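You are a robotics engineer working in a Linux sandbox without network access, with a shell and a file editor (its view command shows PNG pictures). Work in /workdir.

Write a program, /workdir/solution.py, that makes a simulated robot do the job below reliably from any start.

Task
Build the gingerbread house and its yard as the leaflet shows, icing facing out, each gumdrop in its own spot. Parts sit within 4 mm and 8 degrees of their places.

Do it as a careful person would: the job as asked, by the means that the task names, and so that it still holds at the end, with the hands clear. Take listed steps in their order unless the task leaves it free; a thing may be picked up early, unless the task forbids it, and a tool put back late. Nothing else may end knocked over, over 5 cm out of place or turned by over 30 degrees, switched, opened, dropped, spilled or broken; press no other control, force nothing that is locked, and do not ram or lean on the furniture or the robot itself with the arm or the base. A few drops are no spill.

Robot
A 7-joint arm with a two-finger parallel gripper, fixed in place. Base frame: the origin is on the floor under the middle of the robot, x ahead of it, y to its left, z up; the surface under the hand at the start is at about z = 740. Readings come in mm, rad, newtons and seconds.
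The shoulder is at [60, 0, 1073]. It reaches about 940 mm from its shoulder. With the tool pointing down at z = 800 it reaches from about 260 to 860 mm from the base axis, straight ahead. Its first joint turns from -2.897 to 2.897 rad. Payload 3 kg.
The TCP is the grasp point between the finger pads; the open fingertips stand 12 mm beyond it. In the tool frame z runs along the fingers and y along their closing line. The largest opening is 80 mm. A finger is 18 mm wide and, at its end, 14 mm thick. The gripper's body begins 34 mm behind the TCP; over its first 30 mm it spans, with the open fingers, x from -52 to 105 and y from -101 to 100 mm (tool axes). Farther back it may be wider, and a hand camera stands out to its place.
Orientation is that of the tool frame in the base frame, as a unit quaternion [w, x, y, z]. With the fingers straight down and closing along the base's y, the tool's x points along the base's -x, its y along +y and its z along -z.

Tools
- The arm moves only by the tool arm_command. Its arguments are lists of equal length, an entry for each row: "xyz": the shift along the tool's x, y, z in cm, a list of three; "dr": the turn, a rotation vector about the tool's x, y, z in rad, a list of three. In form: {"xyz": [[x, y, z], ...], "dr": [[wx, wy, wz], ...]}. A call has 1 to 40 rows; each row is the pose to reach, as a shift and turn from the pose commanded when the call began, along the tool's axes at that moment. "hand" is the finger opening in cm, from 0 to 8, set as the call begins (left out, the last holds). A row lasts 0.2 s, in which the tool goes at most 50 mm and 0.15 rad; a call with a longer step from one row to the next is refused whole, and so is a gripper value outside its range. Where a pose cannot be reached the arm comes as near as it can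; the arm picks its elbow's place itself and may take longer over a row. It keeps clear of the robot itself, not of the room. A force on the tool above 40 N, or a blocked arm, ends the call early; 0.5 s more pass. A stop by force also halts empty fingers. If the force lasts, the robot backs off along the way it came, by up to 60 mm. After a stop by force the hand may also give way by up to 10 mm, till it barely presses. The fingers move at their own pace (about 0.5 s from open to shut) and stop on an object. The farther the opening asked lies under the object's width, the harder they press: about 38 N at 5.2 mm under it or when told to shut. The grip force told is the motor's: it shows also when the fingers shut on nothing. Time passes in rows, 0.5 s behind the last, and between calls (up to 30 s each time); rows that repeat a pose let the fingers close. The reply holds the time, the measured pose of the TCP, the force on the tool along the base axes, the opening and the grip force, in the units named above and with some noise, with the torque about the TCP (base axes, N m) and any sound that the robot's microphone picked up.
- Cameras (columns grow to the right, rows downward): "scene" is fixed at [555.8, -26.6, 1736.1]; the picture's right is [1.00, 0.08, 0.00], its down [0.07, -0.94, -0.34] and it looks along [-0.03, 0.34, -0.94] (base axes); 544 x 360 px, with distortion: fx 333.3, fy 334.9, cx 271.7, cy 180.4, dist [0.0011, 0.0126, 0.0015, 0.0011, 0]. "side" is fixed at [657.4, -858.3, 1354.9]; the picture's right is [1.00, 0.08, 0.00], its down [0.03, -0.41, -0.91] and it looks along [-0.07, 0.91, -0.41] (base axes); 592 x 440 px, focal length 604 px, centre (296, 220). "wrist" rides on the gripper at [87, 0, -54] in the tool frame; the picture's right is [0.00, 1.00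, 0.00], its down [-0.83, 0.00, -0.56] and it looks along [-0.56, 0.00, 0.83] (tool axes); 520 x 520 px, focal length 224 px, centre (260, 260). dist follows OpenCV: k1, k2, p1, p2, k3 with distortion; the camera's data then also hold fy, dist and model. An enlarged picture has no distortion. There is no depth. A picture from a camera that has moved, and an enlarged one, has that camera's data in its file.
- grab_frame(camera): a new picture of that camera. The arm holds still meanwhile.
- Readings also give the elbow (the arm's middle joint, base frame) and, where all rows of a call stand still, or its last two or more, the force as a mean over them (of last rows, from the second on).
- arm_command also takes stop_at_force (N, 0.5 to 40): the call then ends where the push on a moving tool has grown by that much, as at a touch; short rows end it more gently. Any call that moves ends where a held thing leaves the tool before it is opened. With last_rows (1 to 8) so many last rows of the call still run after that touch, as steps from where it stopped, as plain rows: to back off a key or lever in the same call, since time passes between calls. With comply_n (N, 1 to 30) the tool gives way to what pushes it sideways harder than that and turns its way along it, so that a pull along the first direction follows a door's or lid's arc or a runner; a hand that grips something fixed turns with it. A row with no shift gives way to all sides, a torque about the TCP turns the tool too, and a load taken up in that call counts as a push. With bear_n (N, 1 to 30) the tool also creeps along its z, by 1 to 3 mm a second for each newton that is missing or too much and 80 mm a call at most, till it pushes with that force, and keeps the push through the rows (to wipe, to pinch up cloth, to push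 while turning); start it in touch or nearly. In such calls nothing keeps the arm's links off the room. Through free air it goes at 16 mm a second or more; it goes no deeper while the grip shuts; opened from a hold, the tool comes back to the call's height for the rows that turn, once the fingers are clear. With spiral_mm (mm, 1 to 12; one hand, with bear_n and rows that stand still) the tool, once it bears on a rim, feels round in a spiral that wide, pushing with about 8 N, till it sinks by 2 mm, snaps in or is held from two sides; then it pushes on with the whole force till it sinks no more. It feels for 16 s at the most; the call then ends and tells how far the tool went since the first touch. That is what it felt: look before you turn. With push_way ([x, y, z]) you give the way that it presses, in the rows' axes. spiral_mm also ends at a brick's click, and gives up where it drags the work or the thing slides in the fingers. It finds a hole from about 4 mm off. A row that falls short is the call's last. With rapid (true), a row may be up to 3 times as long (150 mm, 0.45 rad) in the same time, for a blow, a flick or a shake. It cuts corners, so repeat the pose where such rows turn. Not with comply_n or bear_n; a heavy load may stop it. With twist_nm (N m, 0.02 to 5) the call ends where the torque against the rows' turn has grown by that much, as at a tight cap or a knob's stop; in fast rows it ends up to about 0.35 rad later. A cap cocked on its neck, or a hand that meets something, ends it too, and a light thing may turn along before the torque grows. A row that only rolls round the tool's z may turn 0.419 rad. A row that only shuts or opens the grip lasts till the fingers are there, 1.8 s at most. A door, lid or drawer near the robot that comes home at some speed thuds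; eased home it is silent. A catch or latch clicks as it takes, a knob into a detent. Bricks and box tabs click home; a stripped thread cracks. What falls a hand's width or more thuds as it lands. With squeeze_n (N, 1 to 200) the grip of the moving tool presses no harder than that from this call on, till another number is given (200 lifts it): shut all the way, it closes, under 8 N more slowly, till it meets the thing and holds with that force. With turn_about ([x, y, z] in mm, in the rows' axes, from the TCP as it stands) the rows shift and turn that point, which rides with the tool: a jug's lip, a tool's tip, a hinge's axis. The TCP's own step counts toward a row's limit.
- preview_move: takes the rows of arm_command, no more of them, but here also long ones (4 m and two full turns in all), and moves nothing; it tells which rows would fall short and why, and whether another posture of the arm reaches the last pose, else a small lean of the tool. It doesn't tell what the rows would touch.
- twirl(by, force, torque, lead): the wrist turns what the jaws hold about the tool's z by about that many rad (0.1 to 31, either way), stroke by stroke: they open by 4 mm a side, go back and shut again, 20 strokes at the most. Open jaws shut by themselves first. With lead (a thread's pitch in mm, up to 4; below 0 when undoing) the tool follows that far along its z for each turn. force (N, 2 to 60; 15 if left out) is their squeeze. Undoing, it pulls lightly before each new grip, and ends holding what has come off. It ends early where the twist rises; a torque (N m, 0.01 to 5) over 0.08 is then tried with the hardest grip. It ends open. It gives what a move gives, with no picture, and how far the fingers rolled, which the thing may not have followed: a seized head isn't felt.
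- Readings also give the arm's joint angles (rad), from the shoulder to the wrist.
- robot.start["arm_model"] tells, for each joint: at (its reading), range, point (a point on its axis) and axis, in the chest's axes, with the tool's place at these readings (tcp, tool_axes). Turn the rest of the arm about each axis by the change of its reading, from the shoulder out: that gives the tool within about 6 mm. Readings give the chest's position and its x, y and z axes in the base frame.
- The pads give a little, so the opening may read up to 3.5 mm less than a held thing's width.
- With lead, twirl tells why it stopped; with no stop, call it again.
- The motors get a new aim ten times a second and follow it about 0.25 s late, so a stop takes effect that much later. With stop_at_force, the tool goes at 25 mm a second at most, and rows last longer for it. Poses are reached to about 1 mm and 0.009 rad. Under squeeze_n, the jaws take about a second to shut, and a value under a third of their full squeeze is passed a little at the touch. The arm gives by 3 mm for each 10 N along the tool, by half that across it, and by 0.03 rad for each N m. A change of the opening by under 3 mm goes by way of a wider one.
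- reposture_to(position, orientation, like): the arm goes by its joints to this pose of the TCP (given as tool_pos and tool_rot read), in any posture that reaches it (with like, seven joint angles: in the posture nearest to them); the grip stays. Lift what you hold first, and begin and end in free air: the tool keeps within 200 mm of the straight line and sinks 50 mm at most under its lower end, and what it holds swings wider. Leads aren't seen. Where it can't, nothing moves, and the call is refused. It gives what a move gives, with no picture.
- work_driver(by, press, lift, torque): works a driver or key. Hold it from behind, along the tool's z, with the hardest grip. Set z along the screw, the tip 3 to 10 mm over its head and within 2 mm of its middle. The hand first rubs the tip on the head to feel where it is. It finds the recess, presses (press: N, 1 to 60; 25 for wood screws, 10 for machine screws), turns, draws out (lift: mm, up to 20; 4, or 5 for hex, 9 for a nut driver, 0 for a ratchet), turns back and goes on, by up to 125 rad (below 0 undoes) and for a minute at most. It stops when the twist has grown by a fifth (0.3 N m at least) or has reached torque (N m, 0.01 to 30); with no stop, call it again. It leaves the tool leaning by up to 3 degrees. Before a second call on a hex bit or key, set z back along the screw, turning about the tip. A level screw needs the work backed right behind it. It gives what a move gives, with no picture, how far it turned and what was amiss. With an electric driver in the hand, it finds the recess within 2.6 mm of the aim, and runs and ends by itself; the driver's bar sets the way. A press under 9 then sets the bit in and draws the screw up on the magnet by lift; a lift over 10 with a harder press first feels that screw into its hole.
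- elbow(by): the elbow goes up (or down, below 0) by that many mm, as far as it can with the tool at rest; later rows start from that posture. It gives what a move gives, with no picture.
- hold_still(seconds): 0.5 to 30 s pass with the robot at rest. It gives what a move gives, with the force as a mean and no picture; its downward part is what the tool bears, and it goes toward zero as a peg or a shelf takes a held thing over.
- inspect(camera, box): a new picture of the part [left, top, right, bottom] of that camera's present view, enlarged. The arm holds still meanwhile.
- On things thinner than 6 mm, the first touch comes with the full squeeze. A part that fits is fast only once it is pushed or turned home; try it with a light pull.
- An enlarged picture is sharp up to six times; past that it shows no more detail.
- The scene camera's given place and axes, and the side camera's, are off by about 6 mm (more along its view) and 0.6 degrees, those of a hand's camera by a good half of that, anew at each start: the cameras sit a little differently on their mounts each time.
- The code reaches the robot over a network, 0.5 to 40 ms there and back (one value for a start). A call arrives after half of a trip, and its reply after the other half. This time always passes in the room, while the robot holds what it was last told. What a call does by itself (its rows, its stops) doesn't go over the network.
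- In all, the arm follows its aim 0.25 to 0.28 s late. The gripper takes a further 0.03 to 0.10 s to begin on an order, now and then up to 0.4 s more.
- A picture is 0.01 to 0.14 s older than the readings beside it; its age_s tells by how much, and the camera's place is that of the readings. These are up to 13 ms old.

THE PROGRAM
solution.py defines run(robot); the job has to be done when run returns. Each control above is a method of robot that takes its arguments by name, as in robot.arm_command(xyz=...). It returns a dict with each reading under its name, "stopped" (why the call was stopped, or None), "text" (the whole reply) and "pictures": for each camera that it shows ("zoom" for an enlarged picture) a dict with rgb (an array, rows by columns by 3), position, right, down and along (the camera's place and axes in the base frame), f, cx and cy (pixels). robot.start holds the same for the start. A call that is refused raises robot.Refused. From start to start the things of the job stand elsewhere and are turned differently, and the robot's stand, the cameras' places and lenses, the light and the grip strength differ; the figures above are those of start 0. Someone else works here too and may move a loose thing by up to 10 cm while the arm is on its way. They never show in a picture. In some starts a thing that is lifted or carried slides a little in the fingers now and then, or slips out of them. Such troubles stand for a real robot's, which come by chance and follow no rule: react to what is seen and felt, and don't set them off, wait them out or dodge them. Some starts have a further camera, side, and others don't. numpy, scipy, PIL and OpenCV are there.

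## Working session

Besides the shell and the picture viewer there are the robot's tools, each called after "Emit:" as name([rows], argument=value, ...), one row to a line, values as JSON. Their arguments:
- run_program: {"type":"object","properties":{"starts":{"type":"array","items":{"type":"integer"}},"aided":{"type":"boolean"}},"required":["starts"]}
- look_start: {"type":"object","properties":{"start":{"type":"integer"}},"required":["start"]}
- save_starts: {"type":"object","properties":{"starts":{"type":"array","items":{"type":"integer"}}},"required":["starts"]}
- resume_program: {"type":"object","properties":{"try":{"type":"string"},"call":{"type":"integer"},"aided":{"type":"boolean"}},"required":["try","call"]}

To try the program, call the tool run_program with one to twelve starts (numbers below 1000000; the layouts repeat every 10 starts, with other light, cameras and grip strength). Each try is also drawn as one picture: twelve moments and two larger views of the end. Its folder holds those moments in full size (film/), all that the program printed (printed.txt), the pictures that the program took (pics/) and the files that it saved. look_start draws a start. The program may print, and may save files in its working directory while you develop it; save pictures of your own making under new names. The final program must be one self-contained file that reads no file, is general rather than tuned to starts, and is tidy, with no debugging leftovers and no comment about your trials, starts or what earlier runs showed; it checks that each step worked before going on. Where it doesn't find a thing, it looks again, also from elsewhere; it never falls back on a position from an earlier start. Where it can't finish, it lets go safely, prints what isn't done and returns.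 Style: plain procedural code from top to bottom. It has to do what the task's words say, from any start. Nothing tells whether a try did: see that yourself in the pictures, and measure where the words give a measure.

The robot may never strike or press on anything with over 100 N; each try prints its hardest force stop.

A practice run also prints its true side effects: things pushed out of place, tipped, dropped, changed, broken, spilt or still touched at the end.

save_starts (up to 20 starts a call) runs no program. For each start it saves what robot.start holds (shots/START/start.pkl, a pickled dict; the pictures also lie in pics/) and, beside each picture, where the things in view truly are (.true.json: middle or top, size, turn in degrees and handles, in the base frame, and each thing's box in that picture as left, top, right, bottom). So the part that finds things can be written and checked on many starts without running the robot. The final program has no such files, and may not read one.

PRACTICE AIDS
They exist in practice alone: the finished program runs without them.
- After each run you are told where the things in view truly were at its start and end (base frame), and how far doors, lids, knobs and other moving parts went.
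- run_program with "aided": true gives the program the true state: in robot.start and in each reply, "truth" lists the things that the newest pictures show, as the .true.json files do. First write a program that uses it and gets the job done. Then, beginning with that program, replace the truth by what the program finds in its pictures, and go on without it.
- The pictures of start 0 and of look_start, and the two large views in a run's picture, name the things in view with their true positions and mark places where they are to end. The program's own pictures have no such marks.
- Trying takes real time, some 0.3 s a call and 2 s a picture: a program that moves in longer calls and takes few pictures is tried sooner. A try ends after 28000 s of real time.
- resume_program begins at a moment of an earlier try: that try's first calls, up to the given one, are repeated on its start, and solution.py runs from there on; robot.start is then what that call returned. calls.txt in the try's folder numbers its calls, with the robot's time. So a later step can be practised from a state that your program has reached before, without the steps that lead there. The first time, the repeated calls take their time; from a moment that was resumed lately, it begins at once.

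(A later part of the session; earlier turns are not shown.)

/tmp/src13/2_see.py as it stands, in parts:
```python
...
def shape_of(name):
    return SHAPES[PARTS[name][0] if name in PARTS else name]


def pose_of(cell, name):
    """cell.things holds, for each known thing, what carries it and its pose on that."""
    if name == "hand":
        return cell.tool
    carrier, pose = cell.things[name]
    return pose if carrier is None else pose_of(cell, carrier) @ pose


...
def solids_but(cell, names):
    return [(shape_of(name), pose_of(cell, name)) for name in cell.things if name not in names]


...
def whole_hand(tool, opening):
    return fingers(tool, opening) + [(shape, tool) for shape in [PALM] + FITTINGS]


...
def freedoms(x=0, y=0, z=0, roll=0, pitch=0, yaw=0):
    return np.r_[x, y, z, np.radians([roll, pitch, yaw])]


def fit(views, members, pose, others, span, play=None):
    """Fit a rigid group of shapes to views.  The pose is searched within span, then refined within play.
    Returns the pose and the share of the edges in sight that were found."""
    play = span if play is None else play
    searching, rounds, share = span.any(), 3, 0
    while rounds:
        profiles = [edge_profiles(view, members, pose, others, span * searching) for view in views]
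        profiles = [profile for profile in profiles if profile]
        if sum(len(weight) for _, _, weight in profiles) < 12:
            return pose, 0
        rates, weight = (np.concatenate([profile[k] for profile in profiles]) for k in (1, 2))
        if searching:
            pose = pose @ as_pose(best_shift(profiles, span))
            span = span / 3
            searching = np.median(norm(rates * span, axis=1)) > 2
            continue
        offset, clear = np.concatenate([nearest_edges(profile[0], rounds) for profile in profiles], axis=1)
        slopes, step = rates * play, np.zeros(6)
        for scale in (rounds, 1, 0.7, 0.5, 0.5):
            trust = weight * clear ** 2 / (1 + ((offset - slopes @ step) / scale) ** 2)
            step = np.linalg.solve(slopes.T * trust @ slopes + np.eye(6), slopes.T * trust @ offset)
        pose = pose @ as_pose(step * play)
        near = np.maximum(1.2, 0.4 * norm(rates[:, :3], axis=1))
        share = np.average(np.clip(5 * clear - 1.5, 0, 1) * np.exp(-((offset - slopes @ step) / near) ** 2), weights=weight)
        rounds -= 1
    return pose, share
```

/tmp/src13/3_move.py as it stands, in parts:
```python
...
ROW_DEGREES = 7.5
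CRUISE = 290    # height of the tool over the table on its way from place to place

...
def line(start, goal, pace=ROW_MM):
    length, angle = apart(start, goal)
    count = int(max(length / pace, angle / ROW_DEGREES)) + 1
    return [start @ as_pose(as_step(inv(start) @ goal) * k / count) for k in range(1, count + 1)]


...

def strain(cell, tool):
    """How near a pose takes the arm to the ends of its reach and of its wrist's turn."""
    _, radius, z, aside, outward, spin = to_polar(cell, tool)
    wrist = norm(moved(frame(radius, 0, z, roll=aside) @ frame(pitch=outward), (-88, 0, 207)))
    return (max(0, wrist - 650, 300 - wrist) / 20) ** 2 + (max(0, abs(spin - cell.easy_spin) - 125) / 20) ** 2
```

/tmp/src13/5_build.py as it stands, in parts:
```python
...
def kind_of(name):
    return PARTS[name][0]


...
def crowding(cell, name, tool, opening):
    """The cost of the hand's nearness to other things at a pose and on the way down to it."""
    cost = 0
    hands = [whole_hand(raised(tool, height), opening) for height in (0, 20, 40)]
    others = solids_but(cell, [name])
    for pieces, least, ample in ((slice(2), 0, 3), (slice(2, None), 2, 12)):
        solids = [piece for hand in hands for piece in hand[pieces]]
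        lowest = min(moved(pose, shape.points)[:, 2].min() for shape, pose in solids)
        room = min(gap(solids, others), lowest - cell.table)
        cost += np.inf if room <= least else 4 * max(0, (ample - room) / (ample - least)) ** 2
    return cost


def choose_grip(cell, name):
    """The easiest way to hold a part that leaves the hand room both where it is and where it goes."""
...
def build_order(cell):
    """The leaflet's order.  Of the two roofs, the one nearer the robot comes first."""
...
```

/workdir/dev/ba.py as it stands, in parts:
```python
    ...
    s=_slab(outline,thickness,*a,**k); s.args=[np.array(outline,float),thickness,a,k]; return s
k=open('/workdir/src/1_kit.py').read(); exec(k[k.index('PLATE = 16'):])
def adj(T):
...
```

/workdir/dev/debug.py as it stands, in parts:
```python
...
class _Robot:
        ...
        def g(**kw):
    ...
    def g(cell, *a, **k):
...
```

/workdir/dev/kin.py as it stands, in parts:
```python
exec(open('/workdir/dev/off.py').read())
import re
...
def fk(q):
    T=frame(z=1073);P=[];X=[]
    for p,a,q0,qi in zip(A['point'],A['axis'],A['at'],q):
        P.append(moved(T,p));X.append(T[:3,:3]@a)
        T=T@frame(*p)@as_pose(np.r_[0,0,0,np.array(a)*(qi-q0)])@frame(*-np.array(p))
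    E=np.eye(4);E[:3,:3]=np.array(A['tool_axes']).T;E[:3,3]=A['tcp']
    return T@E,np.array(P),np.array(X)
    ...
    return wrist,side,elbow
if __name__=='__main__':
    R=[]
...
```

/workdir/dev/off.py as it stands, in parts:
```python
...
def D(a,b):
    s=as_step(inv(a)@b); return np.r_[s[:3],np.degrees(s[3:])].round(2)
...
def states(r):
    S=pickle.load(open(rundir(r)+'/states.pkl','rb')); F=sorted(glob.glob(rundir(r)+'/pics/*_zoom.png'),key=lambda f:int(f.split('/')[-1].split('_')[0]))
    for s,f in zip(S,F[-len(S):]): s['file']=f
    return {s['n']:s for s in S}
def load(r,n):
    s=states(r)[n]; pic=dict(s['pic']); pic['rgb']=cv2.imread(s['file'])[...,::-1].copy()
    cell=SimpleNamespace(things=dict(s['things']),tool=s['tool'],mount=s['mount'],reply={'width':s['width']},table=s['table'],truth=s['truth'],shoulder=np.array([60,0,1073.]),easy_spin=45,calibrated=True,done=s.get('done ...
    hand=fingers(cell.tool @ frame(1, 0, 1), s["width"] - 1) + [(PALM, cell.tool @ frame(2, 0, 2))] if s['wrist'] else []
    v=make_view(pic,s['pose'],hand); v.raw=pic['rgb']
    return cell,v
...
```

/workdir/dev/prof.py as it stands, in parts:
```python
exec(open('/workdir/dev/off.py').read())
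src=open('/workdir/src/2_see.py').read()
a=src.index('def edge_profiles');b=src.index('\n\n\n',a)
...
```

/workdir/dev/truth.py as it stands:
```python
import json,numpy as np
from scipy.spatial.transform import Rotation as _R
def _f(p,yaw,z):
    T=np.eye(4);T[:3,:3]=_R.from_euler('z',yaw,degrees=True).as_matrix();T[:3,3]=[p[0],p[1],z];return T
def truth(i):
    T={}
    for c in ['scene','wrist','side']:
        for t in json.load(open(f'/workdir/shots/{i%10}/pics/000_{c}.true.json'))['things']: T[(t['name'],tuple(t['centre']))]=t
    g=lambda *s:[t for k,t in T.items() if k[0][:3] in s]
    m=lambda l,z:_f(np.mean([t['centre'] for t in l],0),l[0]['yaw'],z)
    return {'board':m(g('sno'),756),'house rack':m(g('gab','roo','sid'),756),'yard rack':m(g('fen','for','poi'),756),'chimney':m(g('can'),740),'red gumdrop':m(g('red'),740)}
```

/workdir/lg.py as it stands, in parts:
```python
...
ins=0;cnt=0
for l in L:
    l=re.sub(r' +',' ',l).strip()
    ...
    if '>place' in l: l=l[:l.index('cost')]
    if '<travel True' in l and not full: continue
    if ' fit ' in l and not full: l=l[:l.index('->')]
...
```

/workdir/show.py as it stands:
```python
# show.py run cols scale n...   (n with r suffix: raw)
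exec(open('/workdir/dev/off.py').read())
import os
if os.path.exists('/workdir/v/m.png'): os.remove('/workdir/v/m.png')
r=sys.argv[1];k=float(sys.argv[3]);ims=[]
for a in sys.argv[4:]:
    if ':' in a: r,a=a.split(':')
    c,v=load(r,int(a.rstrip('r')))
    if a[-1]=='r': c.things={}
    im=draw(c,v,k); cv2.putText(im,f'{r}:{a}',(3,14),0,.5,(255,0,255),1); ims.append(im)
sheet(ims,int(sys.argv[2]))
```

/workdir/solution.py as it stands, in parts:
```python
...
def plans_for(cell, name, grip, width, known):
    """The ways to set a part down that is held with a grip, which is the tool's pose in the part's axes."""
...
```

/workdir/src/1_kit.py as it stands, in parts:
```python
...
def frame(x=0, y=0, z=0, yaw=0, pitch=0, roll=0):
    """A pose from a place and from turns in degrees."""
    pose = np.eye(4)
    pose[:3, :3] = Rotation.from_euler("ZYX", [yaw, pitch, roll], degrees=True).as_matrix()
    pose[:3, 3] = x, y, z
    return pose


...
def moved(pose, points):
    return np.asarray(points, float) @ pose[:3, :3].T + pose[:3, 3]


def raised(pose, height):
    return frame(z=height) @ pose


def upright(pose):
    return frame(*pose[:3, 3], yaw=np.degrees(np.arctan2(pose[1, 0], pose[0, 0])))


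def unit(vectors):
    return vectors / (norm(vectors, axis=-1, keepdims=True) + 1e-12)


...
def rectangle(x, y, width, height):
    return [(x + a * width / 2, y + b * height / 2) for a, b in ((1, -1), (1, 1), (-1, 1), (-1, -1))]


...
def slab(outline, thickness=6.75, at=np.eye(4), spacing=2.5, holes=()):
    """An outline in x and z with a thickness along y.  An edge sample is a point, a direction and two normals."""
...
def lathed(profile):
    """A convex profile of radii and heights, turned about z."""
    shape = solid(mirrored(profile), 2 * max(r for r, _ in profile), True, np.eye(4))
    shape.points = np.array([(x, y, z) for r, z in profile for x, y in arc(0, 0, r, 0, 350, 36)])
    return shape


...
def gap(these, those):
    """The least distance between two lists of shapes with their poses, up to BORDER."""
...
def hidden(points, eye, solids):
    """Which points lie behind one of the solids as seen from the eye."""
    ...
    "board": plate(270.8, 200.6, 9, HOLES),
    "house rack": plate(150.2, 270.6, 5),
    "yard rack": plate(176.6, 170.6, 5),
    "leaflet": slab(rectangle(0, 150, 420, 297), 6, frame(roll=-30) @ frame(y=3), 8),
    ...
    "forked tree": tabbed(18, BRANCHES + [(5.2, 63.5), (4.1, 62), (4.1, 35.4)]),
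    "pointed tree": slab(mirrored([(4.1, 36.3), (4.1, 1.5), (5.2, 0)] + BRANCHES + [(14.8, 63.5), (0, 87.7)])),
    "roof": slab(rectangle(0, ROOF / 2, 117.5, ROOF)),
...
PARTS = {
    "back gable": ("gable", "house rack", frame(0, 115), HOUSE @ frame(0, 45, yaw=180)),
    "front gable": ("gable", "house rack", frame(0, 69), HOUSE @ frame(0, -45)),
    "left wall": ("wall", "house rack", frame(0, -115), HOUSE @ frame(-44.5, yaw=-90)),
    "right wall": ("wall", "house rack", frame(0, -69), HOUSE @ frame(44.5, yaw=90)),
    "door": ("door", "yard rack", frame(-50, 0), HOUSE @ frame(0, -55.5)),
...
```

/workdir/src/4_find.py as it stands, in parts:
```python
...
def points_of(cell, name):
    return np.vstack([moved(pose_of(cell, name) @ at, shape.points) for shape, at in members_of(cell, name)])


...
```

```bash
cd /workdir && sed -i "s/    if '<travel True'/    if re.search(r'fit (?!board|house|yard)',l) and 'PIC' not in l and len(sys.argv)==4 and prevl and '>measure_held' in prevl: continue\n    if '<travel True'/; s/^for l in L:/for prevl,l in zip([''] + L, L):/" lg.py; python3 lg.py 14.8 100 135 | cut -c1-150; echo; python3 lg.py 14.8 222 245 | cut -c1-150; echo; python3 lg.py 14.7 396 415 | cut -c1-190
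```

```text
100 . 3 [134.4 334.2 798.5] F [-0.4 0.2 -0.5] w 6.3 {h0.0} 
101 . 9 [133.7 334.1 858.7] F [-0.6 -0.2 0.0] w 6.3 T[0.9 -0.1 0.2] 0
101 >place left wall 
102 . 6 [134.6 332.7 1030.7] F [-0.2 -0.7 0.5] w 6.3 T[1. 0.3 0.2] 0
103 . reposture_to [134.0 333.5 1029.6] F [-0.1 -0.9 -0.4] w 6.3 {'position': [133.69999999999996 334.1 1029.614708796917] 'orientation': [1.346799690
104 . 14 [325.9 498.5 909.8] F [0.3 -0.6 -0.7] w 6.3 T[0.5 -0.6 0.1] 0
105 INHAND [0.23 -0.04 0.02 -0.13 0.05 0.18] best share 0.92 fits 38
106 fit board 3 [-0.33 -0.07 0.06] share 0.83 
108 <settle True [-0.2 0.46 -0.48 0.21 0.11 0.12] n=2
109 . 11 [326.1 496.7 838.6] F [-0.6 -0.3 -1.1] w 6.3 {s5} T[0.4 0.4 0.3] 0
110 . 4 [327.3 496.5 838.5] F [-0.4 0.2 0.6] w 6.3 {s10} T[0. 0.4 0.4] 0
111 . 6 [325.8 496.7 820.6] F [-0.1 -0.2 -1.2] w 6.3 {s5} T[0.5 0.2 0.3] 0
112 INHAND [0.61 0.06 -2.82 -0.06 -3.58 -0.13] best share 0.9 fits 38
113 fit board 3 [-0.28 -0.06 -0.05] share 0.71 
114 . 4 [326.4 497.0 809.9] F [-1.7 0.3 0.3] w 6.3 {s5} T[0.8 0.1 -1.8] 3
115 <settle True [-0.34 0.29 0.45 0.07 0.37 -0.08] n=1
116 . 5 [325.1 496.4 806.3] F [-0.3 0.1 1.0] w 6.3 {s5} STOP 4 T[1.7 0.5 -2.3] 4 
117 INHAND [-0.04 -0.13 -0.01 0.02 0.01 0.19] best share 0.85 fits 38
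118 fit board 3 [0.05 0.26 0.02] share 0.63 
119 . 3 [325.9 496.1 810.7] F [-0.6 0.8 0.3] w 6.3 T[0.9 -0.3 -2.7] 4
120 . 2 [325.9 496.0 810.6] F [-0.6 0.2 -0.1] w 6.3 {s5} T[1.1 -0.1 -2.5] 3
122 <settle True [0.11 -0.4 0.07 -0.13 -0.2 0.12] n=2
123 . 5 [325.7 496.5 806.4] F [-0.7 0.8 0.4] w 6.3 {s5} STOP 4 T[1.3 0.3 -2.4] 4 
124 INHAND [-0.02 0. 0.01 0.05 0. -0.04] best share 0.85 fits 38
125 fit board 3 [0.05 -0.3 -0.02] share 0.64 
126 . 3 [325.7 496.7 811.1] F [-0.6 -0.2 -0.2] w 6.3 T[1.3 0.1 -2. ] 4
127 . 2 [325.9 497.6 810.2] F [0.1 0.5 -0.7] w 6.3 {s5} T[1.1 0.2 -2.1] 4
132 <settle True [0.22 0.39 -0.01 0.05 -0.2 -0.05] n=5
133 . 5 [326.0 497.0 806.8] F [-1.5 -0.9 -0.2] w 6.3 {s5} STOP 3 T[1. -0.1 -2.7] 3 
134 INHAND [-0.01 -0.04 0.02 0.05 0. 0.05] best share 0.85 fits 38
135 fit board 3 [-0.07 -0.07 0.01] share 0.65 

222 . 9 [541.8 426.7 834.9] F [-0.3 0.2 0.1] w 28.9 T[-0.1 -0.9 0.8] 0
222 >place door 
223 . 25 [389.6 544.1 911.8] F [0.0 0.7 0.2] w 28.8 T[0.3 0.4 -2.1] 0
224 INHAND [1.29 -0.01 2.32 -0.12 0.07 0.26] best share 0.93 fits 38
225 fit board 5 [-0.76 0.51 0.11] share 0.65 
226 . 29 [388.8 544.5 892.2] F [0.1 0.7 0.6] w 28.8 {s5} STOP 7 T[-0.2 -0.9 0.1] 0 
227 INHAND [0.05 -0.01 -0.02 -0.03 0. 0.06] best share 0.91 fits 38
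228 fit board 5 [0.17 -0.15 -0.12] share 0.64 
229 . 26 [389.2 544.3 892.2] F [0.3 -0.6 0.3] w 28.8 {s5} STOP 2 T[0. -0.4 0.1] 0 
230 INHAND [0.03 -0. -0.02 0. 0. -0.01] best share 0.92 fits 38
231 fit board 5 [-0.29 0.07 0.07] share 0.64 
232 . 2 [389.3 543.9 896.1] F [-0.1 -1.1 -0.5] w 28.8 T[-0.5 -0.3 0.2] 1
233 . 27 [389.2 543.8 892.0] F [0.9 -0.4 1.1] w 28.8 {s5} STOP 3 T[-0.4 -0.4 0.3] 1 
234 INHAND [0.03 -0.01 -0. -0. 0. -0.01] best share 0.91 fits 38
235 fit board 5 [0.59 -0.36 -0.01] share 0.64 
236 . 2 [388.2 544.1 896.4] F [0.4 0.0 0.5] w 28.8 T[0.3 -0.4 -0. ] 1
237 . 27 [388.4 543.8 892.1] F [-0.5 -0.6 0.5] w 28.8 {s5} STOP 3 T[0.6 -0.2 0.2] 1 
238 INHAND [-0. -0. 0. -0. -0. -0.] best share 0.91 fits 38
239 fit board 5 [-0.68 0.45 0.02] share 0.64 
240 . 3 [388.3 544.0 896.0] F [0.6 0.9 0.0] w 28.8 T[0.4 -0.3 0.4] 1
241 . 27 [388.4 544.0 892.5] F [-0.4 -0.4 1.4] w 28.8 {s5} STOP 3 T[0.4 -0.2 -0.1] 1 
242 INHAND [0. 0. -0. -0. -0. -0.01] best share 0.9 fits 38
243 fit board 5 [0.08 -0.08 -0.02] share 0.63 
244 . 3 [388.5 544.9 896.4] F [-0.2 0.8 0.2] w 28.8 T[0.5 -0.1 -0. ] 1
245 . 27 [389.3 544.6 892.4] F [-1.6 0.3 1.2] w 28.8 {s5} STOP 3 T[-0.2 -0.3 -0.1] 1 

396 . 9 [540.4 565.8 852.7] F [-0.7 0.3 0.2] w 9.0 T[-0.2 0.7 -0.6] 0
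396 >place left stick 
397 . 25 [184.4 512.0 842.0] F [-0.5 -0.5 -0.5] w 9.0 T[0.8 0.1 -0.9] 0
398 INHAND [0.14 -0.22 0.41 -0.13 0.01 0.23] best share 0.94 fits 38
399 fit board 15 [0.02 -0.39 0.13] share 0.62 
400 . 8 [184.1 512.7 824.3] F [0.0 0.1 0.4] w 9.0 {s5} T[0.2 0.7 0.2] 0 [out of reach approached as far as the arm can: row 6 (row 6: joint 6 at its end (1 is at the shoulder); short by 4.0 
401 INHAND [-0.11 0.01 0.11 -0.01 -0.01 0. ] best share 0.93 fits 38
402 fit board 15 [0.36 -0.44 0.02] share 0.61 
403 . 5 [185.0 512.5 821.3] F [0.0 0.6 0.0] w 9.0 {s5} T[0.3 0.6 0.3] 0 [out of reach approached as far as the arm can: row 2 (row 2: joint 6 at its end (1 is at the shoulder); short by 4.0 
411 <settle True [-4.92 -1.83 -2.23 -0.92 0.95 0.15] n=8
412 . 7 [185.1 515.0 805.3] F [0.0 0.2 -0.6] w 9.0 {s5} T[0.2 0.5 0.3] 1 [out of reach approached as far as the arm can: row 5 (row 5: joint 6 at its end (1 is at the shoulder); short by 4.0
413 INHAND [0.06 0. -0.14 0. 0.01 -0.02] best share 0.87 fits 38
414 fit board 15 [0.03 0.11 -0.01] share 0.59 
415 . 3 [185.2 515.1 810.8] F [-0.3 -0.9 0.9] w 9.0 T[0.1 0.6 -0.3] 1
```

```bash
cd /workdir && python3 - <<'EOF'
s=open('src/1_kit.py').read()
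s+='''# The forearm, in axes at the wrist: x toward the elbow and z along the wrist's hinge.
FOREARM = [lathed([(60, z) for z in range(-55, 116, 17)] + [(45, 130)]), slab(rectangle(130, 80, 200, 80), 80, spacing=8)]
'''
s=s.replace('''def upright(pose):''','''def backed(tool, distance):
    """A tool pose drawn back as steeply as it can be without a shift along the fingers' closing line."""
    return frame(*distance * unit([0, 0, 1] - tool[2, 1] * tool[:3, 1])) @ tool


def upright(pose):''')
open('src/1_kit.py','w').write(s)
s=open('src/3_move.py').read()
s=s[:s.index('def strain')]+'''def wrist_of(cell, tool):
    """The axes of the forearm at the wrist for a tool pose, with the elbow up."""
    back, flange = -tool[:3, 2], moved(tool, (0, 0, -TOOL_LENGTH))
    wrist, left = flange, np.cross([0, 0, 1], flange - cell.shoulder)
    for _ in range(4):
        reach = wrist - cell.shoulder
        along = min((reach @ reach + UPPER_ARM ** 2 - LOWER_ARM ** 2) / (2 * norm(reach)), UPPER_ARM)
        elbow = cell.shoulder + along * unit(reach) + np.sqrt(UPPER_ARM ** 2 - along ** 2) * unit(np.cross(reach, left))
        axis = unit(elbow - wrist + ELBOW_OFFSET * unit(np.cross(wrist - elbow, left)))
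        hinge = unit(np.cross(back, axis))
        hinge = hinge if hinge @ left > 0 else -hinge
        wrist = flange + WRIST_OFFSET * np.cross(back, hinge)
    return np.vstack([np.c_[axis, np.cross(hinge, axis), hinge, wrist], [0, 0, 0, 1]])


def strain(cell, tool):
    """How near a pose takes the arm to the ends of its reach, to a straight wrist and to the ends of its turn."""
    wrist = wrist_of(cell, tool)
    stretch, hand = norm(wrist[:3, 3] - cell.shoulder), inv(wrist) @ tool
    bend = np.degrees(np.arctan2(-hand[1, 2], -hand[0, 2]))
    spin = (np.degrees(np.arctan2(-hand[2, 0], hand[2, 1])) - cell.easy_spin + 180) % 360 - 180
    if stretch > 718 or abs(spin) > 175:
        return np.inf
    return norm(np.maximum(0, [(stretch - 660) / 20, (300 - stretch) / 20, (20 - bend) / 10, (abs(spin) - 130) / 15])) ** 2
'''
s=s.replace('''CRUISE = 290''','''UPPER_ARM, LOWER_ARM, ELBOW_OFFSET, WRIST_OFFSET, TOOL_LENGTH = 327, 393, 84, 88, 207
CRUISE = 290''')
open('src/3_move.py','w').write(s)
s=open('src/5_build.py').read()
s=s.replace('''    hands = [whole_hand(raised(tool, height), opening) for height in (0, 20, 40)]
''','''    hands = [whole_hand(backed(tool, distance), opening) for distance in (0, 20, 40)]
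    hands[0] += [(shape, wrist_of(cell, tool)) for shape in FOREARM]
''')
open('src/5_build.py','w').write(s)
EOF
cat > /tmp/k2.py <<'EOF'
__name__='x'
exec(open('/workdir/dev/kin.py').read())
c=SimpleNamespace(shoulder=np.array([60,0,1073.]),easy_spin=45);R=[]
for f in glob.glob('/workdir/runs/014_*/log.txt'):
    for l in open(f):
        if '<travel True' in l:
            q=np.array(re.search(r'\[([^]]*)\]',l)[1].split(','),float);T,P,X=fk(q)
            if T[2,3]>1000: continue
            W=wrist_of(c,T);h=inv(W)@T
            R.append(np.r_[norm(W[:3,3]+110*W[:3,2]-P[5]-110*X[5]),(W[:3,3]+110*W[:3,2]-P[5]-110*X[5])[2],np.arctan2(-h[1,2],-h[0,2])-q[5],(np.arctan2(-h[2,0],h[2,1])+q[6]+np.pi)%(2*np.pi)-np.pi,q[[2,5,6]],strain(c,T)])
R=np.array(R);print(np.percentile(abs(R[:,:4]),[50,90,97],axis=0)); print(R[np.argsort(-R[:,0])[:8]]);print(R[np.argsort(-R[:,-1])[:8]])
EOF
python3 /tmp/k2.py
```

```text
[[ 14.34   0.35   0.01   0.1 ]
 [ 62.05  13.24   0.11   0.44]
 [206.95  86.84   0.34   1.66]]
[[ 281.82 -180.42   -0.71   -3.1     0.32    0.19   -2.15   25.1 ]
 [ 278.1  -177.82   -0.58   -2.81    0.21    0.12   -2.17   21.17]
 [ 277.61 -169.49   -1.06   -2.79   -0.14    0.42   -2.41   32.47]
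 [ 277.07 -141.69   -1.04   -2.77   -0.17    0.3    -2.71   38.64]
 [ 253.88   -8.23   -1.18    2.24    1.      0.56    2.05   30.77]
 [ 249.52 -157.49   -0.92   -2.17   -1.44    0.4    -1.95   25.12]
 [ 221.63 -142.47   -0.07   -1.81    1.16   -0.53   -1.51   29.61]
 [ 214.79  -89.09   -0.07   -1.73    0.45   -0.08   -0.67    8.24]]
[[ 277.07 -141.69   -1.04   -2.77   -0.17    0.3    -2.71   38.64]
 [ 277.61 -169.49   -1.06   -2.79   -0.14    0.42   -2.41   32.47]
 [  99.03  -56.47   -0.08   -0.72    0.67   -0.55   -0.56   31.04]
 [ 158.83  -98.98   -0.05   -1.2     0.99   -0.57   -1.02   30.89]
 [  71.28  -38.06   -0.07   -0.51    0.48   -0.55   -0.37   30.82]
 [ 253.88   -8.23   -1.18    2.24    1.      0.56    2.05   30.77]
 [ 221.63 -142.47   -0.07   -1.81    1.16   -0.53   -1.51   29.61]
 [ 249.52 -157.49   -0.92   -2.17   -1.44    0.4    -1.95   25.12]]
```

```bash
cd /workdir && sed -i 's/if stretch > 718 or abs(spin) > 175:/if stretch > 718:/' src/3_move.py && cat > dev/plan.py <<'EOF'
exec(open('/workdir/dev/off.py').read())
def _ok(c,tool):
    W=wrist_of(c,tool);h=inv(W)@tool;bend=np.degrees(np.arctan2(-h[1,2],-h[0,2]));spin=(np.degrees(np.arctan2(-h[2,0],h[2,1]))-45+180)%360-180
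    return 225<norm(W[:3,3]-c.shoulder)<712 and (abs(spin)<162 or bend<10)
reachable=lambda c,t: all(_ok(c,x) for x in t)
raise_elbow=lambda c: None
def P(T): return np.r_[T[:3, 3], Rotation.from_matrix(T[:3, :3]).as_euler("ZYX", degrees=True)].round(0)[:5]
def layout(i):
    r='13.0' if i==0 else f'14.{i}'
    S=states(r); n=min(k for k in S if len(S[k]['things'])==22); n=sorted(S)[sorted(S).index(n)+1]; return load(r,n)[0]
def plan_all(c,lim=7):
    out=[]
    for nm in build_order(c):
        try:
            p=choose_grip(c,nm)
            if not p.final:
                c.things[nm]=p.carrier,p.at; out.append('REST '+nm); p=choose_grip(c,nm)
            if p.cost>lim: out.append(f'{nm[:9]} {p.cost:.0f} {P(p.grip).astype(int).tolist()}')
        except (RuntimeError,AttributeError): out.append(nm+' NONE')
        c.things[nm]='board',PARTS[nm][3]; c.done.append(nm)
    return ' | '.join(out)
if __name__=='__main__':
  for i in map(int,sys.argv[1:]):
    c=layout(i); g=lambda a,b: round(norm(points_of(c,a)[:,None,:2][:len(shape_of(a).points)]-points_of(c,b)[None,:len(shape_of(b).points),:2],axis=2).min())
    print(i,'gaps',g('board','house rack'),g('board','yard rack'),g('board','leaflet'),min(g(a,b) for a in PARTS if PARTS[a][1] is None for b in c.things if b!=a and c.things[b][0] is None),plan_all(c),flush=True)
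EOF
(python3 dev/plan.py 0 1 2 3 4 > /tmp/p1 &  python3 dev/plan.py 5 6 7 8 9 > /tmp/p2; wait; cat /tmp/p1 /tmp/p2)
```

```text
0 gaps 47 18 189 40 door 33 [0, -9, 20, 90, -30] | pointed t 62 [0, 0, 80, 0, -50] | left stic 15 [0, 0, 38, 60, -20] | right sti 15 [0, 0, 38, 60, -10]
1 gaps 45 56 140 24 purple gu 14 [0, 0, 20, -90, 10]
2 gaps 42 82 120 31 purple gu 13 [0, 0, 20, -30, -10] | green gum 14 [0, 0, 22, 0, -30] | pointed t 49 [0, 0, 80, 180, 40]
3 gaps 70 25 90 25 door 21 [0, -7, 20, 90, -20] | REST green gumdrop | left stic 11 [0, 0, 38, 30, -10] | right sti 9 [0, 0, 38, 30, -10] | left fenc 11 [0, 0, 17, -90, 10]
4 gaps 65 38 59 36 left wall 8 [0, 0, 43, 0, 0]
5 gaps 44 46 101 39 door 20 [0, -7, 20, 90, -20] | yellow gu 7 [0, 0, 20, -150, -10] | left stic 7 [0, 0, 38, 30, -10] | right sti 10 [0, 0, 38, 30, -10]
6 gaps 43 81 122 30 door 11 [0, -7, 20, 90, -20]
7 gaps 33 63 80 43 left stic 9 [0, 0, 38, 30, -10] | right sti 12 [0, 0, 38, 30, -20]
8 gaps 58 41 43 26 REST purple gumdrop | purple gumdrop NONE | yellow gu 9 [0, 0, 20, -120, 10]
9 gaps 40 90 144 29 pointed t 9 [0, 0, 80, 0, -30]
```

```bash
cd /workdir && cat > /tmp/k3.py <<'EOF'
__name__='x'
exec(open('/workdir/dev/plan.py').read())
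for i in (0,2,9):
    c=layout(i)
    for nm in list(PARTS)[:13]: c.things[nm]='board',PARTS[nm][3]; c.done.append(nm)
    for lean in (20,25,30,35,40,50):
      o=[]
      for yaw,sg in ((180,1),(0,-1)):
        g=frame(0,0,80,yaw=yaw,pitch=sg*lean,roll=180);t=pose_of(c,'pointed tree')@g;W=wrist_of(c,t);O=solids_but(c,['pointed tree']);H=whole_hand(t,21)
        o.append(f"strain {strain(c,t):.0f} gaps {[round(gap(x,O),1) for x in (H[:2],H[2:],[(s,W) for s in FOREARM])]} place {[round(p.cost,1) for p in plans_for(c,'pointed tree',g,7,{})]}".replace('np.float64',''))
      print(i,lean,round(norm(W[:3,3]-c.shoulder)),*o)
EOF
python3 /tmp/k3.py
```

```text
0 20 728 strain inf gaps [(15.0), (15.0), (15.0)] place [(inf), (2.4)] strain inf gaps [(15.0), (15.0), (15.0)] place [(inf), (5.1)]
0 25 723 strain inf gaps [(15.0), (15.0), (15.0)] place [(inf), (3.7)] strain inf gaps [(15.0), (15.0), (15.0)] place [(inf), (3.7)]
0 30 719 strain inf gaps [(15.0), (15.0), (15.0)] place [(inf), (2.4)] strain inf gaps [(15.0), (15.0), (15.0)] place [(inf), (2.4)]
0 35 716 strain 8 gaps [(15.0), (15.0), (15.0)] place [(inf), (24.1)] strain 8 gaps [(15.0), (15.0), (15.0)] place [(inf), (24.1)]
0 40 714 strain 8 gaps [(15.0), (15.0), (15.0)] place [(inf), (31.1)] strain 7 gaps [(15.0), (15.0), (15.0)] place [(inf), (31.1)]
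0 50 712 strain 8 gaps [(15.0), (15.0), (15.0)] place [(inf), (47.6)] strain 7 gaps [(15.0), (15.0), (15.0)] place [(inf), (47.6)]
2 20 728 strain inf gaps [(15.0), (15.0), (15.0)] place [(inf), (1.3)] strain inf gaps [(15.0), (15.0), (15.0)] place [(inf), (1.1)]
2 25 719 strain inf gaps [(15.0), (15.0), (15.0)] place [(inf), (3.8)] strain inf gaps [(15.0), (15.0), (15.0)] place [(inf), (1.9)]
2 30 712 strain 7 gaps [(15.0), (15.0), (15.0)] place [(inf), (7.2)] strain 7 gaps [(15.0), (15.0), (15.0)] place [(inf), (2.4)]
2 35 707 strain 5 gaps [(15.0), (15.0), (15.0)] place [(inf), (11.0)] strain 5 gaps [(15.0), (15.0), (15.0)] place [(inf), (2.6)]
2 40 703 strain 5 gaps [(15.0), (15.0), (15.0)] place [(inf), (38.5)] strain 5 gaps [(15.0), (15.0), (15.0)] place [(inf), (44.1)]
2 50 698 strain 4 gaps [(15.0), (15.0), (8.1)] place [(inf), (52.0)] strain 4 gaps [(15.0), (15.0), (8.1)] place [(inf), inf]
9 20 704 strain 5 gaps [(15.0), (15.0), (15.0)] place [(inf), (2.2)] strain 5 gaps [(15.0), (15.0), (15.0)] place [(inf), (0.8)]
9 25 694 strain 3 gaps [(15.0), (15.0), (15.0)] place [(inf), (3.0)] strain 3 gaps [(15.0), (15.0), (15.0)] place [(inf), (1.7)]
9 30 687 strain 2 gaps [(15.0), (15.0), (15.0)] place [(inf), (3.5)] strain 2 gaps [(15.0), (15.0), (15.0)] place [(inf), (2.4)]
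9 35 681 strain 1 gaps [(15.0), (15.0), (15.0)] place [(inf), (3.7)] strain 1 gaps [(15.0), (15.0), (15.0)] place [(inf), (2.6)]
9 40 679 strain 1 gaps [(15.0), (15.0), (15.0)] place [(inf), (4.0)] strain 1 gaps [(15.0), (15.0), (15.0)] place [(inf), (3.0)]
9 50 682 strain 3 gaps [(15.0), (15.0), (15.0)] place [inf, (4.0)] strain 1 gaps [(15.0), (15.0), (15.0)] place [inf, (3.0)]
```

```bash
cd /workdir && cat > /tmp/k3.py <<'EOF'
__name__='x'
exec(open('/workdir/dev/plan.py').read())
for i in (8,1):
  c=layout(i)
  for nm in list(PARTS)[:5]: c.things[nm]='board',PARTS[nm][3]; c.done.append(nm)
  for nm in list(PARTS)[5:7]:
    R=[];O=solids_but(c,[nm])
    for z,x,lean,yaw in itertools.product((19.5,21.5),(0,-5,5),range(-30,31,10),range(0,360,15)):
        t=pose_of(c,'board')@PARTS[nm][3]@frame(0,0,z,yaw=yaw)@frame(x,pitch=lean,roll=180)
        if not _ok(c,t): continue
        H=[whole_hand(raised(t,h),26.5) for h in (0,20)]
        g=gap([p for h in H for p in h[2:]],O)
        if g>0: R.append((z,x,lean,yaw,g,gap([p for h in H for p in h[:2]],O),strain(c,t)))
    R=np.array(R); R=R[R[:,5]>.2]; print(i,nm,len(R)); print(R[np.argsort(-R[:,4])[:4]].round(1)); R=R[R[:,1]==0]; print(R[np.argsort(-R[:,4])[:2]].round(1))
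    c.things[nm]='board',PARTS[nm][3]
EOF
python3 /tmp/k3.py
```

```text
8 purple gumdrop 42
[[ 21.5  -5.  -30.   15.    7.5   1.5  26.3]
 [ 21.5   5.   30.  195.    7.5   1.5  26.3]
 [ 21.5  -5.  -20.  300.    5.5   1.5   2.4]
 [ 21.5   5.   20.  120.    5.5   1.5   3.4]]
[[ 21.5   0.  -30.   15.    4.    1.5  26. ]
 [ 21.5   0.   30.  195.    4.    1.5  26. ]]
8 green gumdrop 86
[[ 21.5   0.  -30.    0.   15.    1.5  23. ]
 [ 21.5   0.  -20.    0.   15.    2.1   2. ]
 [ 21.5   0.   20.  180.   15.    2.1   2. ]
 [ 21.5  -5.  -20.    0.   15.    2.1   2. ]]
[[ 21.5   0.  -30.    0.   15.    1.5  23. ]
 [ 21.5   0.  -20.    0.   15.    2.1   2. ]]
1 purple gumdrop 106
[[ 21.5   0.  -30.    0.   15.    1.5  44.9]
 [ 21.5   0.  -30.  345.   15.    1.5  54.7]
 [ 21.5   0.  -30.  330.   15.    1.5  60.3]
 [ 21.5  -5.  -30.  330.   15.    1.3  62.7]]
[[ 21.5   0.  -30.    0.   15.    1.5  44.9]
 [ 21.5   0.  -30.  330.   15.    1.5  60.3]]
1 green gumdrop 90
[[ 21.5   0.  -30.    0.   15.    1.5  37.1]
 [ 21.5   0.  -20.    0.   15.    2.1  21.8]
 [ 21.5  -5.  -30.  345.   15.    1.5  44.2]
 [ 21.5  -5.  -20.    0.   15.    2.1  22.1]]
[[ 21.5   0.  -30.    0.   15.    1.5  37.1]
 [ 21.5   0.  -20.    0.   15.    2.1  21.8]]
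```

```bash
cd /workdir && python3 - <<'EOF'
s=open('src/2_see.py').read()
s=s.replace('''def fit(views, members, pose, others, span, play=None):
    """Fit a rigid group of shapes to views.  The pose is searched within span, then refined within play.
    Returns the pose and the share of the edges in sight that were found."""''','''def fit(views, members, pose, others, span, play=None, telling=(1, 1, 1)):
    """Fit a rigid group of shapes to views.  The pose is searched within span, then refined within play.
    Returns the pose and the share of the edges in sight that were found.  For that share, an edge counts
    the more, the more it tells about shifts along the telling axes."""''')
s=s.replace('''        share = np.average(np.clip(5 * clear - 1.5, 0, 1) * np.exp(-((offset - slopes @ step) / near) ** 2), weights=weight)
''','''        share = np.average(np.clip(5 * clear - 1.5, 0, 1) * np.exp(-((offset - slopes @ step) / near) ** 2),
                           weights=weight * (0.1 + norm(unit(rates[:, :3]) * telling, axis=1)))
''')
open('src/2_see.py','w').write(s)
EOF
cat > dev/ih.py <<'EOF'
exec(open('/workdir/dev/off.py').read())
def cases(runs):
  for r in runs:
    first={}
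    for n,s in states(r).items():
        h=[k for k,v in s['things'].items() if v[0]=='hand']
        if h and n-1 not in states(r):
            c,v=load(r,n); first.setdefault(h[0],c.things[h[0]]); c.things[h[0]]=first[h[0]]; yield r,n,h[0],c,v
if __name__=='__main__':
  R={}
  for r,n,nm,c,v in cases(sys.argv[1:]):
    if sum(x[0]==r and x[2]==nm for x in R.get(kind_of(nm),[]))>=2: continue
    M=[(shape_of(nm),c.things[nm][1])];O=solids_but(c,[nm]); hid=hidden(points_of(c,nm),v.pose[:3,3],O).mean()
    if hid>.1: continue
    f=lambda T: fit([v],M,c.tool@T,O,freedoms(),freedoms(0.2, 0.3, 0.2, 0.2, 0.1, 0.3),(1,0,1))[1]
    p,s=fit([v],M,c.tool,O,freedoms(),freedoms(1, 0.3, 1, 0.2, 1, 0.3),(1,0,1))
    R.setdefault(kind_of(nm),[]).append((r,n,nm,f(np.eye(4)),s,f(frame(z=3)),f(frame(pitch=4)),*D(c.tool@M[0][1],p@M[0][1])))
  for k,L in R.items():
    A=np.array([x[3:] for x in L]); print(k,len(L),'tight',np.percentile(A[:,0],[0,10,50]),'loose',np.percentile(A[:,1],[10,50]),'z3',np.percentile(A[:,2],[50,90]),'p4',np.percentile(A[:,3],[50,90]),'\n    rms',np.sqrt(np.mean(A[A[:,1]>.6,4:]**2,0)),[(x[0],x[1],round(float(x[3]),2)) for x in sorted(L,key=lambda x:x[3])[:4]])
EOF
python3 dev/ih.py 14.{1..9}
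```

```text
gable 36 tight [0.2  0.76 0.88] loose [0.86 0.89] z3 [0.57 0.65] p4 [0.63 0.67] 
    rms [0.77 0.47 0.37 0.24 0.58 0.33] [('14.1', 71, 0.2), ('14.1', 76, 0.4), ('14.7', 53, 0.67), ('14.7', 56, 0.68)]
wall 20 tight [0.26 0.82 0.91] loose [0.81 0.9 ] z3 [0.35 0.41] p4 [0.49 0.51] 
    rms [0.59 0.11 0.64 0.14 0.67 0.19] [('14.1', 238, 0.26), ('14.1', 233, 0.28), ('14.8', 105, 0.88), ('14.9', 88, 0.88)]
door 18 tight [0.2  0.32 0.76] loose [0.53 0.84] z3 [0.33 0.64] p4 [0.32 0.61] 
    rms [0.12 0.47 0.99 0.63 0.23 0.11] [('14.7', 162, 0.2), ('14.8', 224, 0.32), ('14.7', 159, 0.32), ('14.8', 227, 0.36)]
gumdrop 42 tight [0.1  0.73 0.94] loose [0.71 0.95] z3 [0.21 0.36] p4 [0.89 0.95] 
    rms [0.39 0.38 0.51 0.37 0.38 0.02] [('14.8', 282, 0.1), ('14.8', 279, 0.25), ('14.1', 328, 0.47), ('14.1', 325, 0.48)]
roof 20 tight [0.63 0.77 0.89] loose [0.69 0.89] z3 [0.69 0.79] p4 [0.46 0.53] 
    rms [0.95 0.31 1.38 0.2  0.8  0.18] [('14.4', 303, 0.63), ('14.4', 300, 0.7), ('14.1', 398, 0.77), ('14.4', 282, 0.8)]
chimney 10 tight [0.86 0.87 0.89] loose [0.9  0.94] z3 [0.47 0.54] p4 [0.58 0.83] 
    rms [0.44 0.17 0.26 0.18 0.63 0.1 ] [('14.7', 324, 0.86), ('14.5', 315, 0.87), ('14.4', 321, 0.88), ('14.4', 324, 0.88)]
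forked tree 8 tight [0.61 0.66 0.77] loose [0.67 0.71] z3 [0.31 0.39] p4 [0.47 0.56] 
    rms [0.5  0.24 0.97 0.17 0.56 0.19] [('14.1', 463, 0.61), ('14.4', 341, 0.68), ('14.4', 344, 0.71), ('14.1', 466, 0.75)]
pointed tree 8 tight [0.47 0.57 0.64] loose [0.69 0.84] z3 [0.25 0.41] p4 [0.58 0.69] 
    rms [0.4  0.17 0.27 0.1  0.85 0.36] [('14.4', 362, 0.47), ('14.7', 375, 0.61), ('14.5', 363, 0.62), ('14.5', 366, 0.63)]
stick 12 tight [0.72 0.78 0.87] loose [0.8  0.94] z3 [0.33 0.46] p4 [0.56 0.7 ] 
    rms [0.22 0.31 0.27 0.39 0.39 0.07] [('14.5', 418, 0.72), ('14.7', 401, 0.77), ('14.7', 692, 0.81), ('14.5', 415, 0.82)]
fence 16 tight [0.56 0.58 0.62] loose [0.63 0.74] z3 [0.3 0.4] p4 [0.51 0.55] 
    rms [0.09 0.27 0.48 1.58 0.07 0.09] [('14.4', 445, 0.56), ('14.7', 713, 0.57), ('14.4', 442, 0.59), ('14.5', 440, 0.6)]
```

```bash
cd /workdir && python3 show.py 14.4 3 1 442 362 14.7:159 14.1:325 14.4:300 14.1:463
```

```text
(no output)
```

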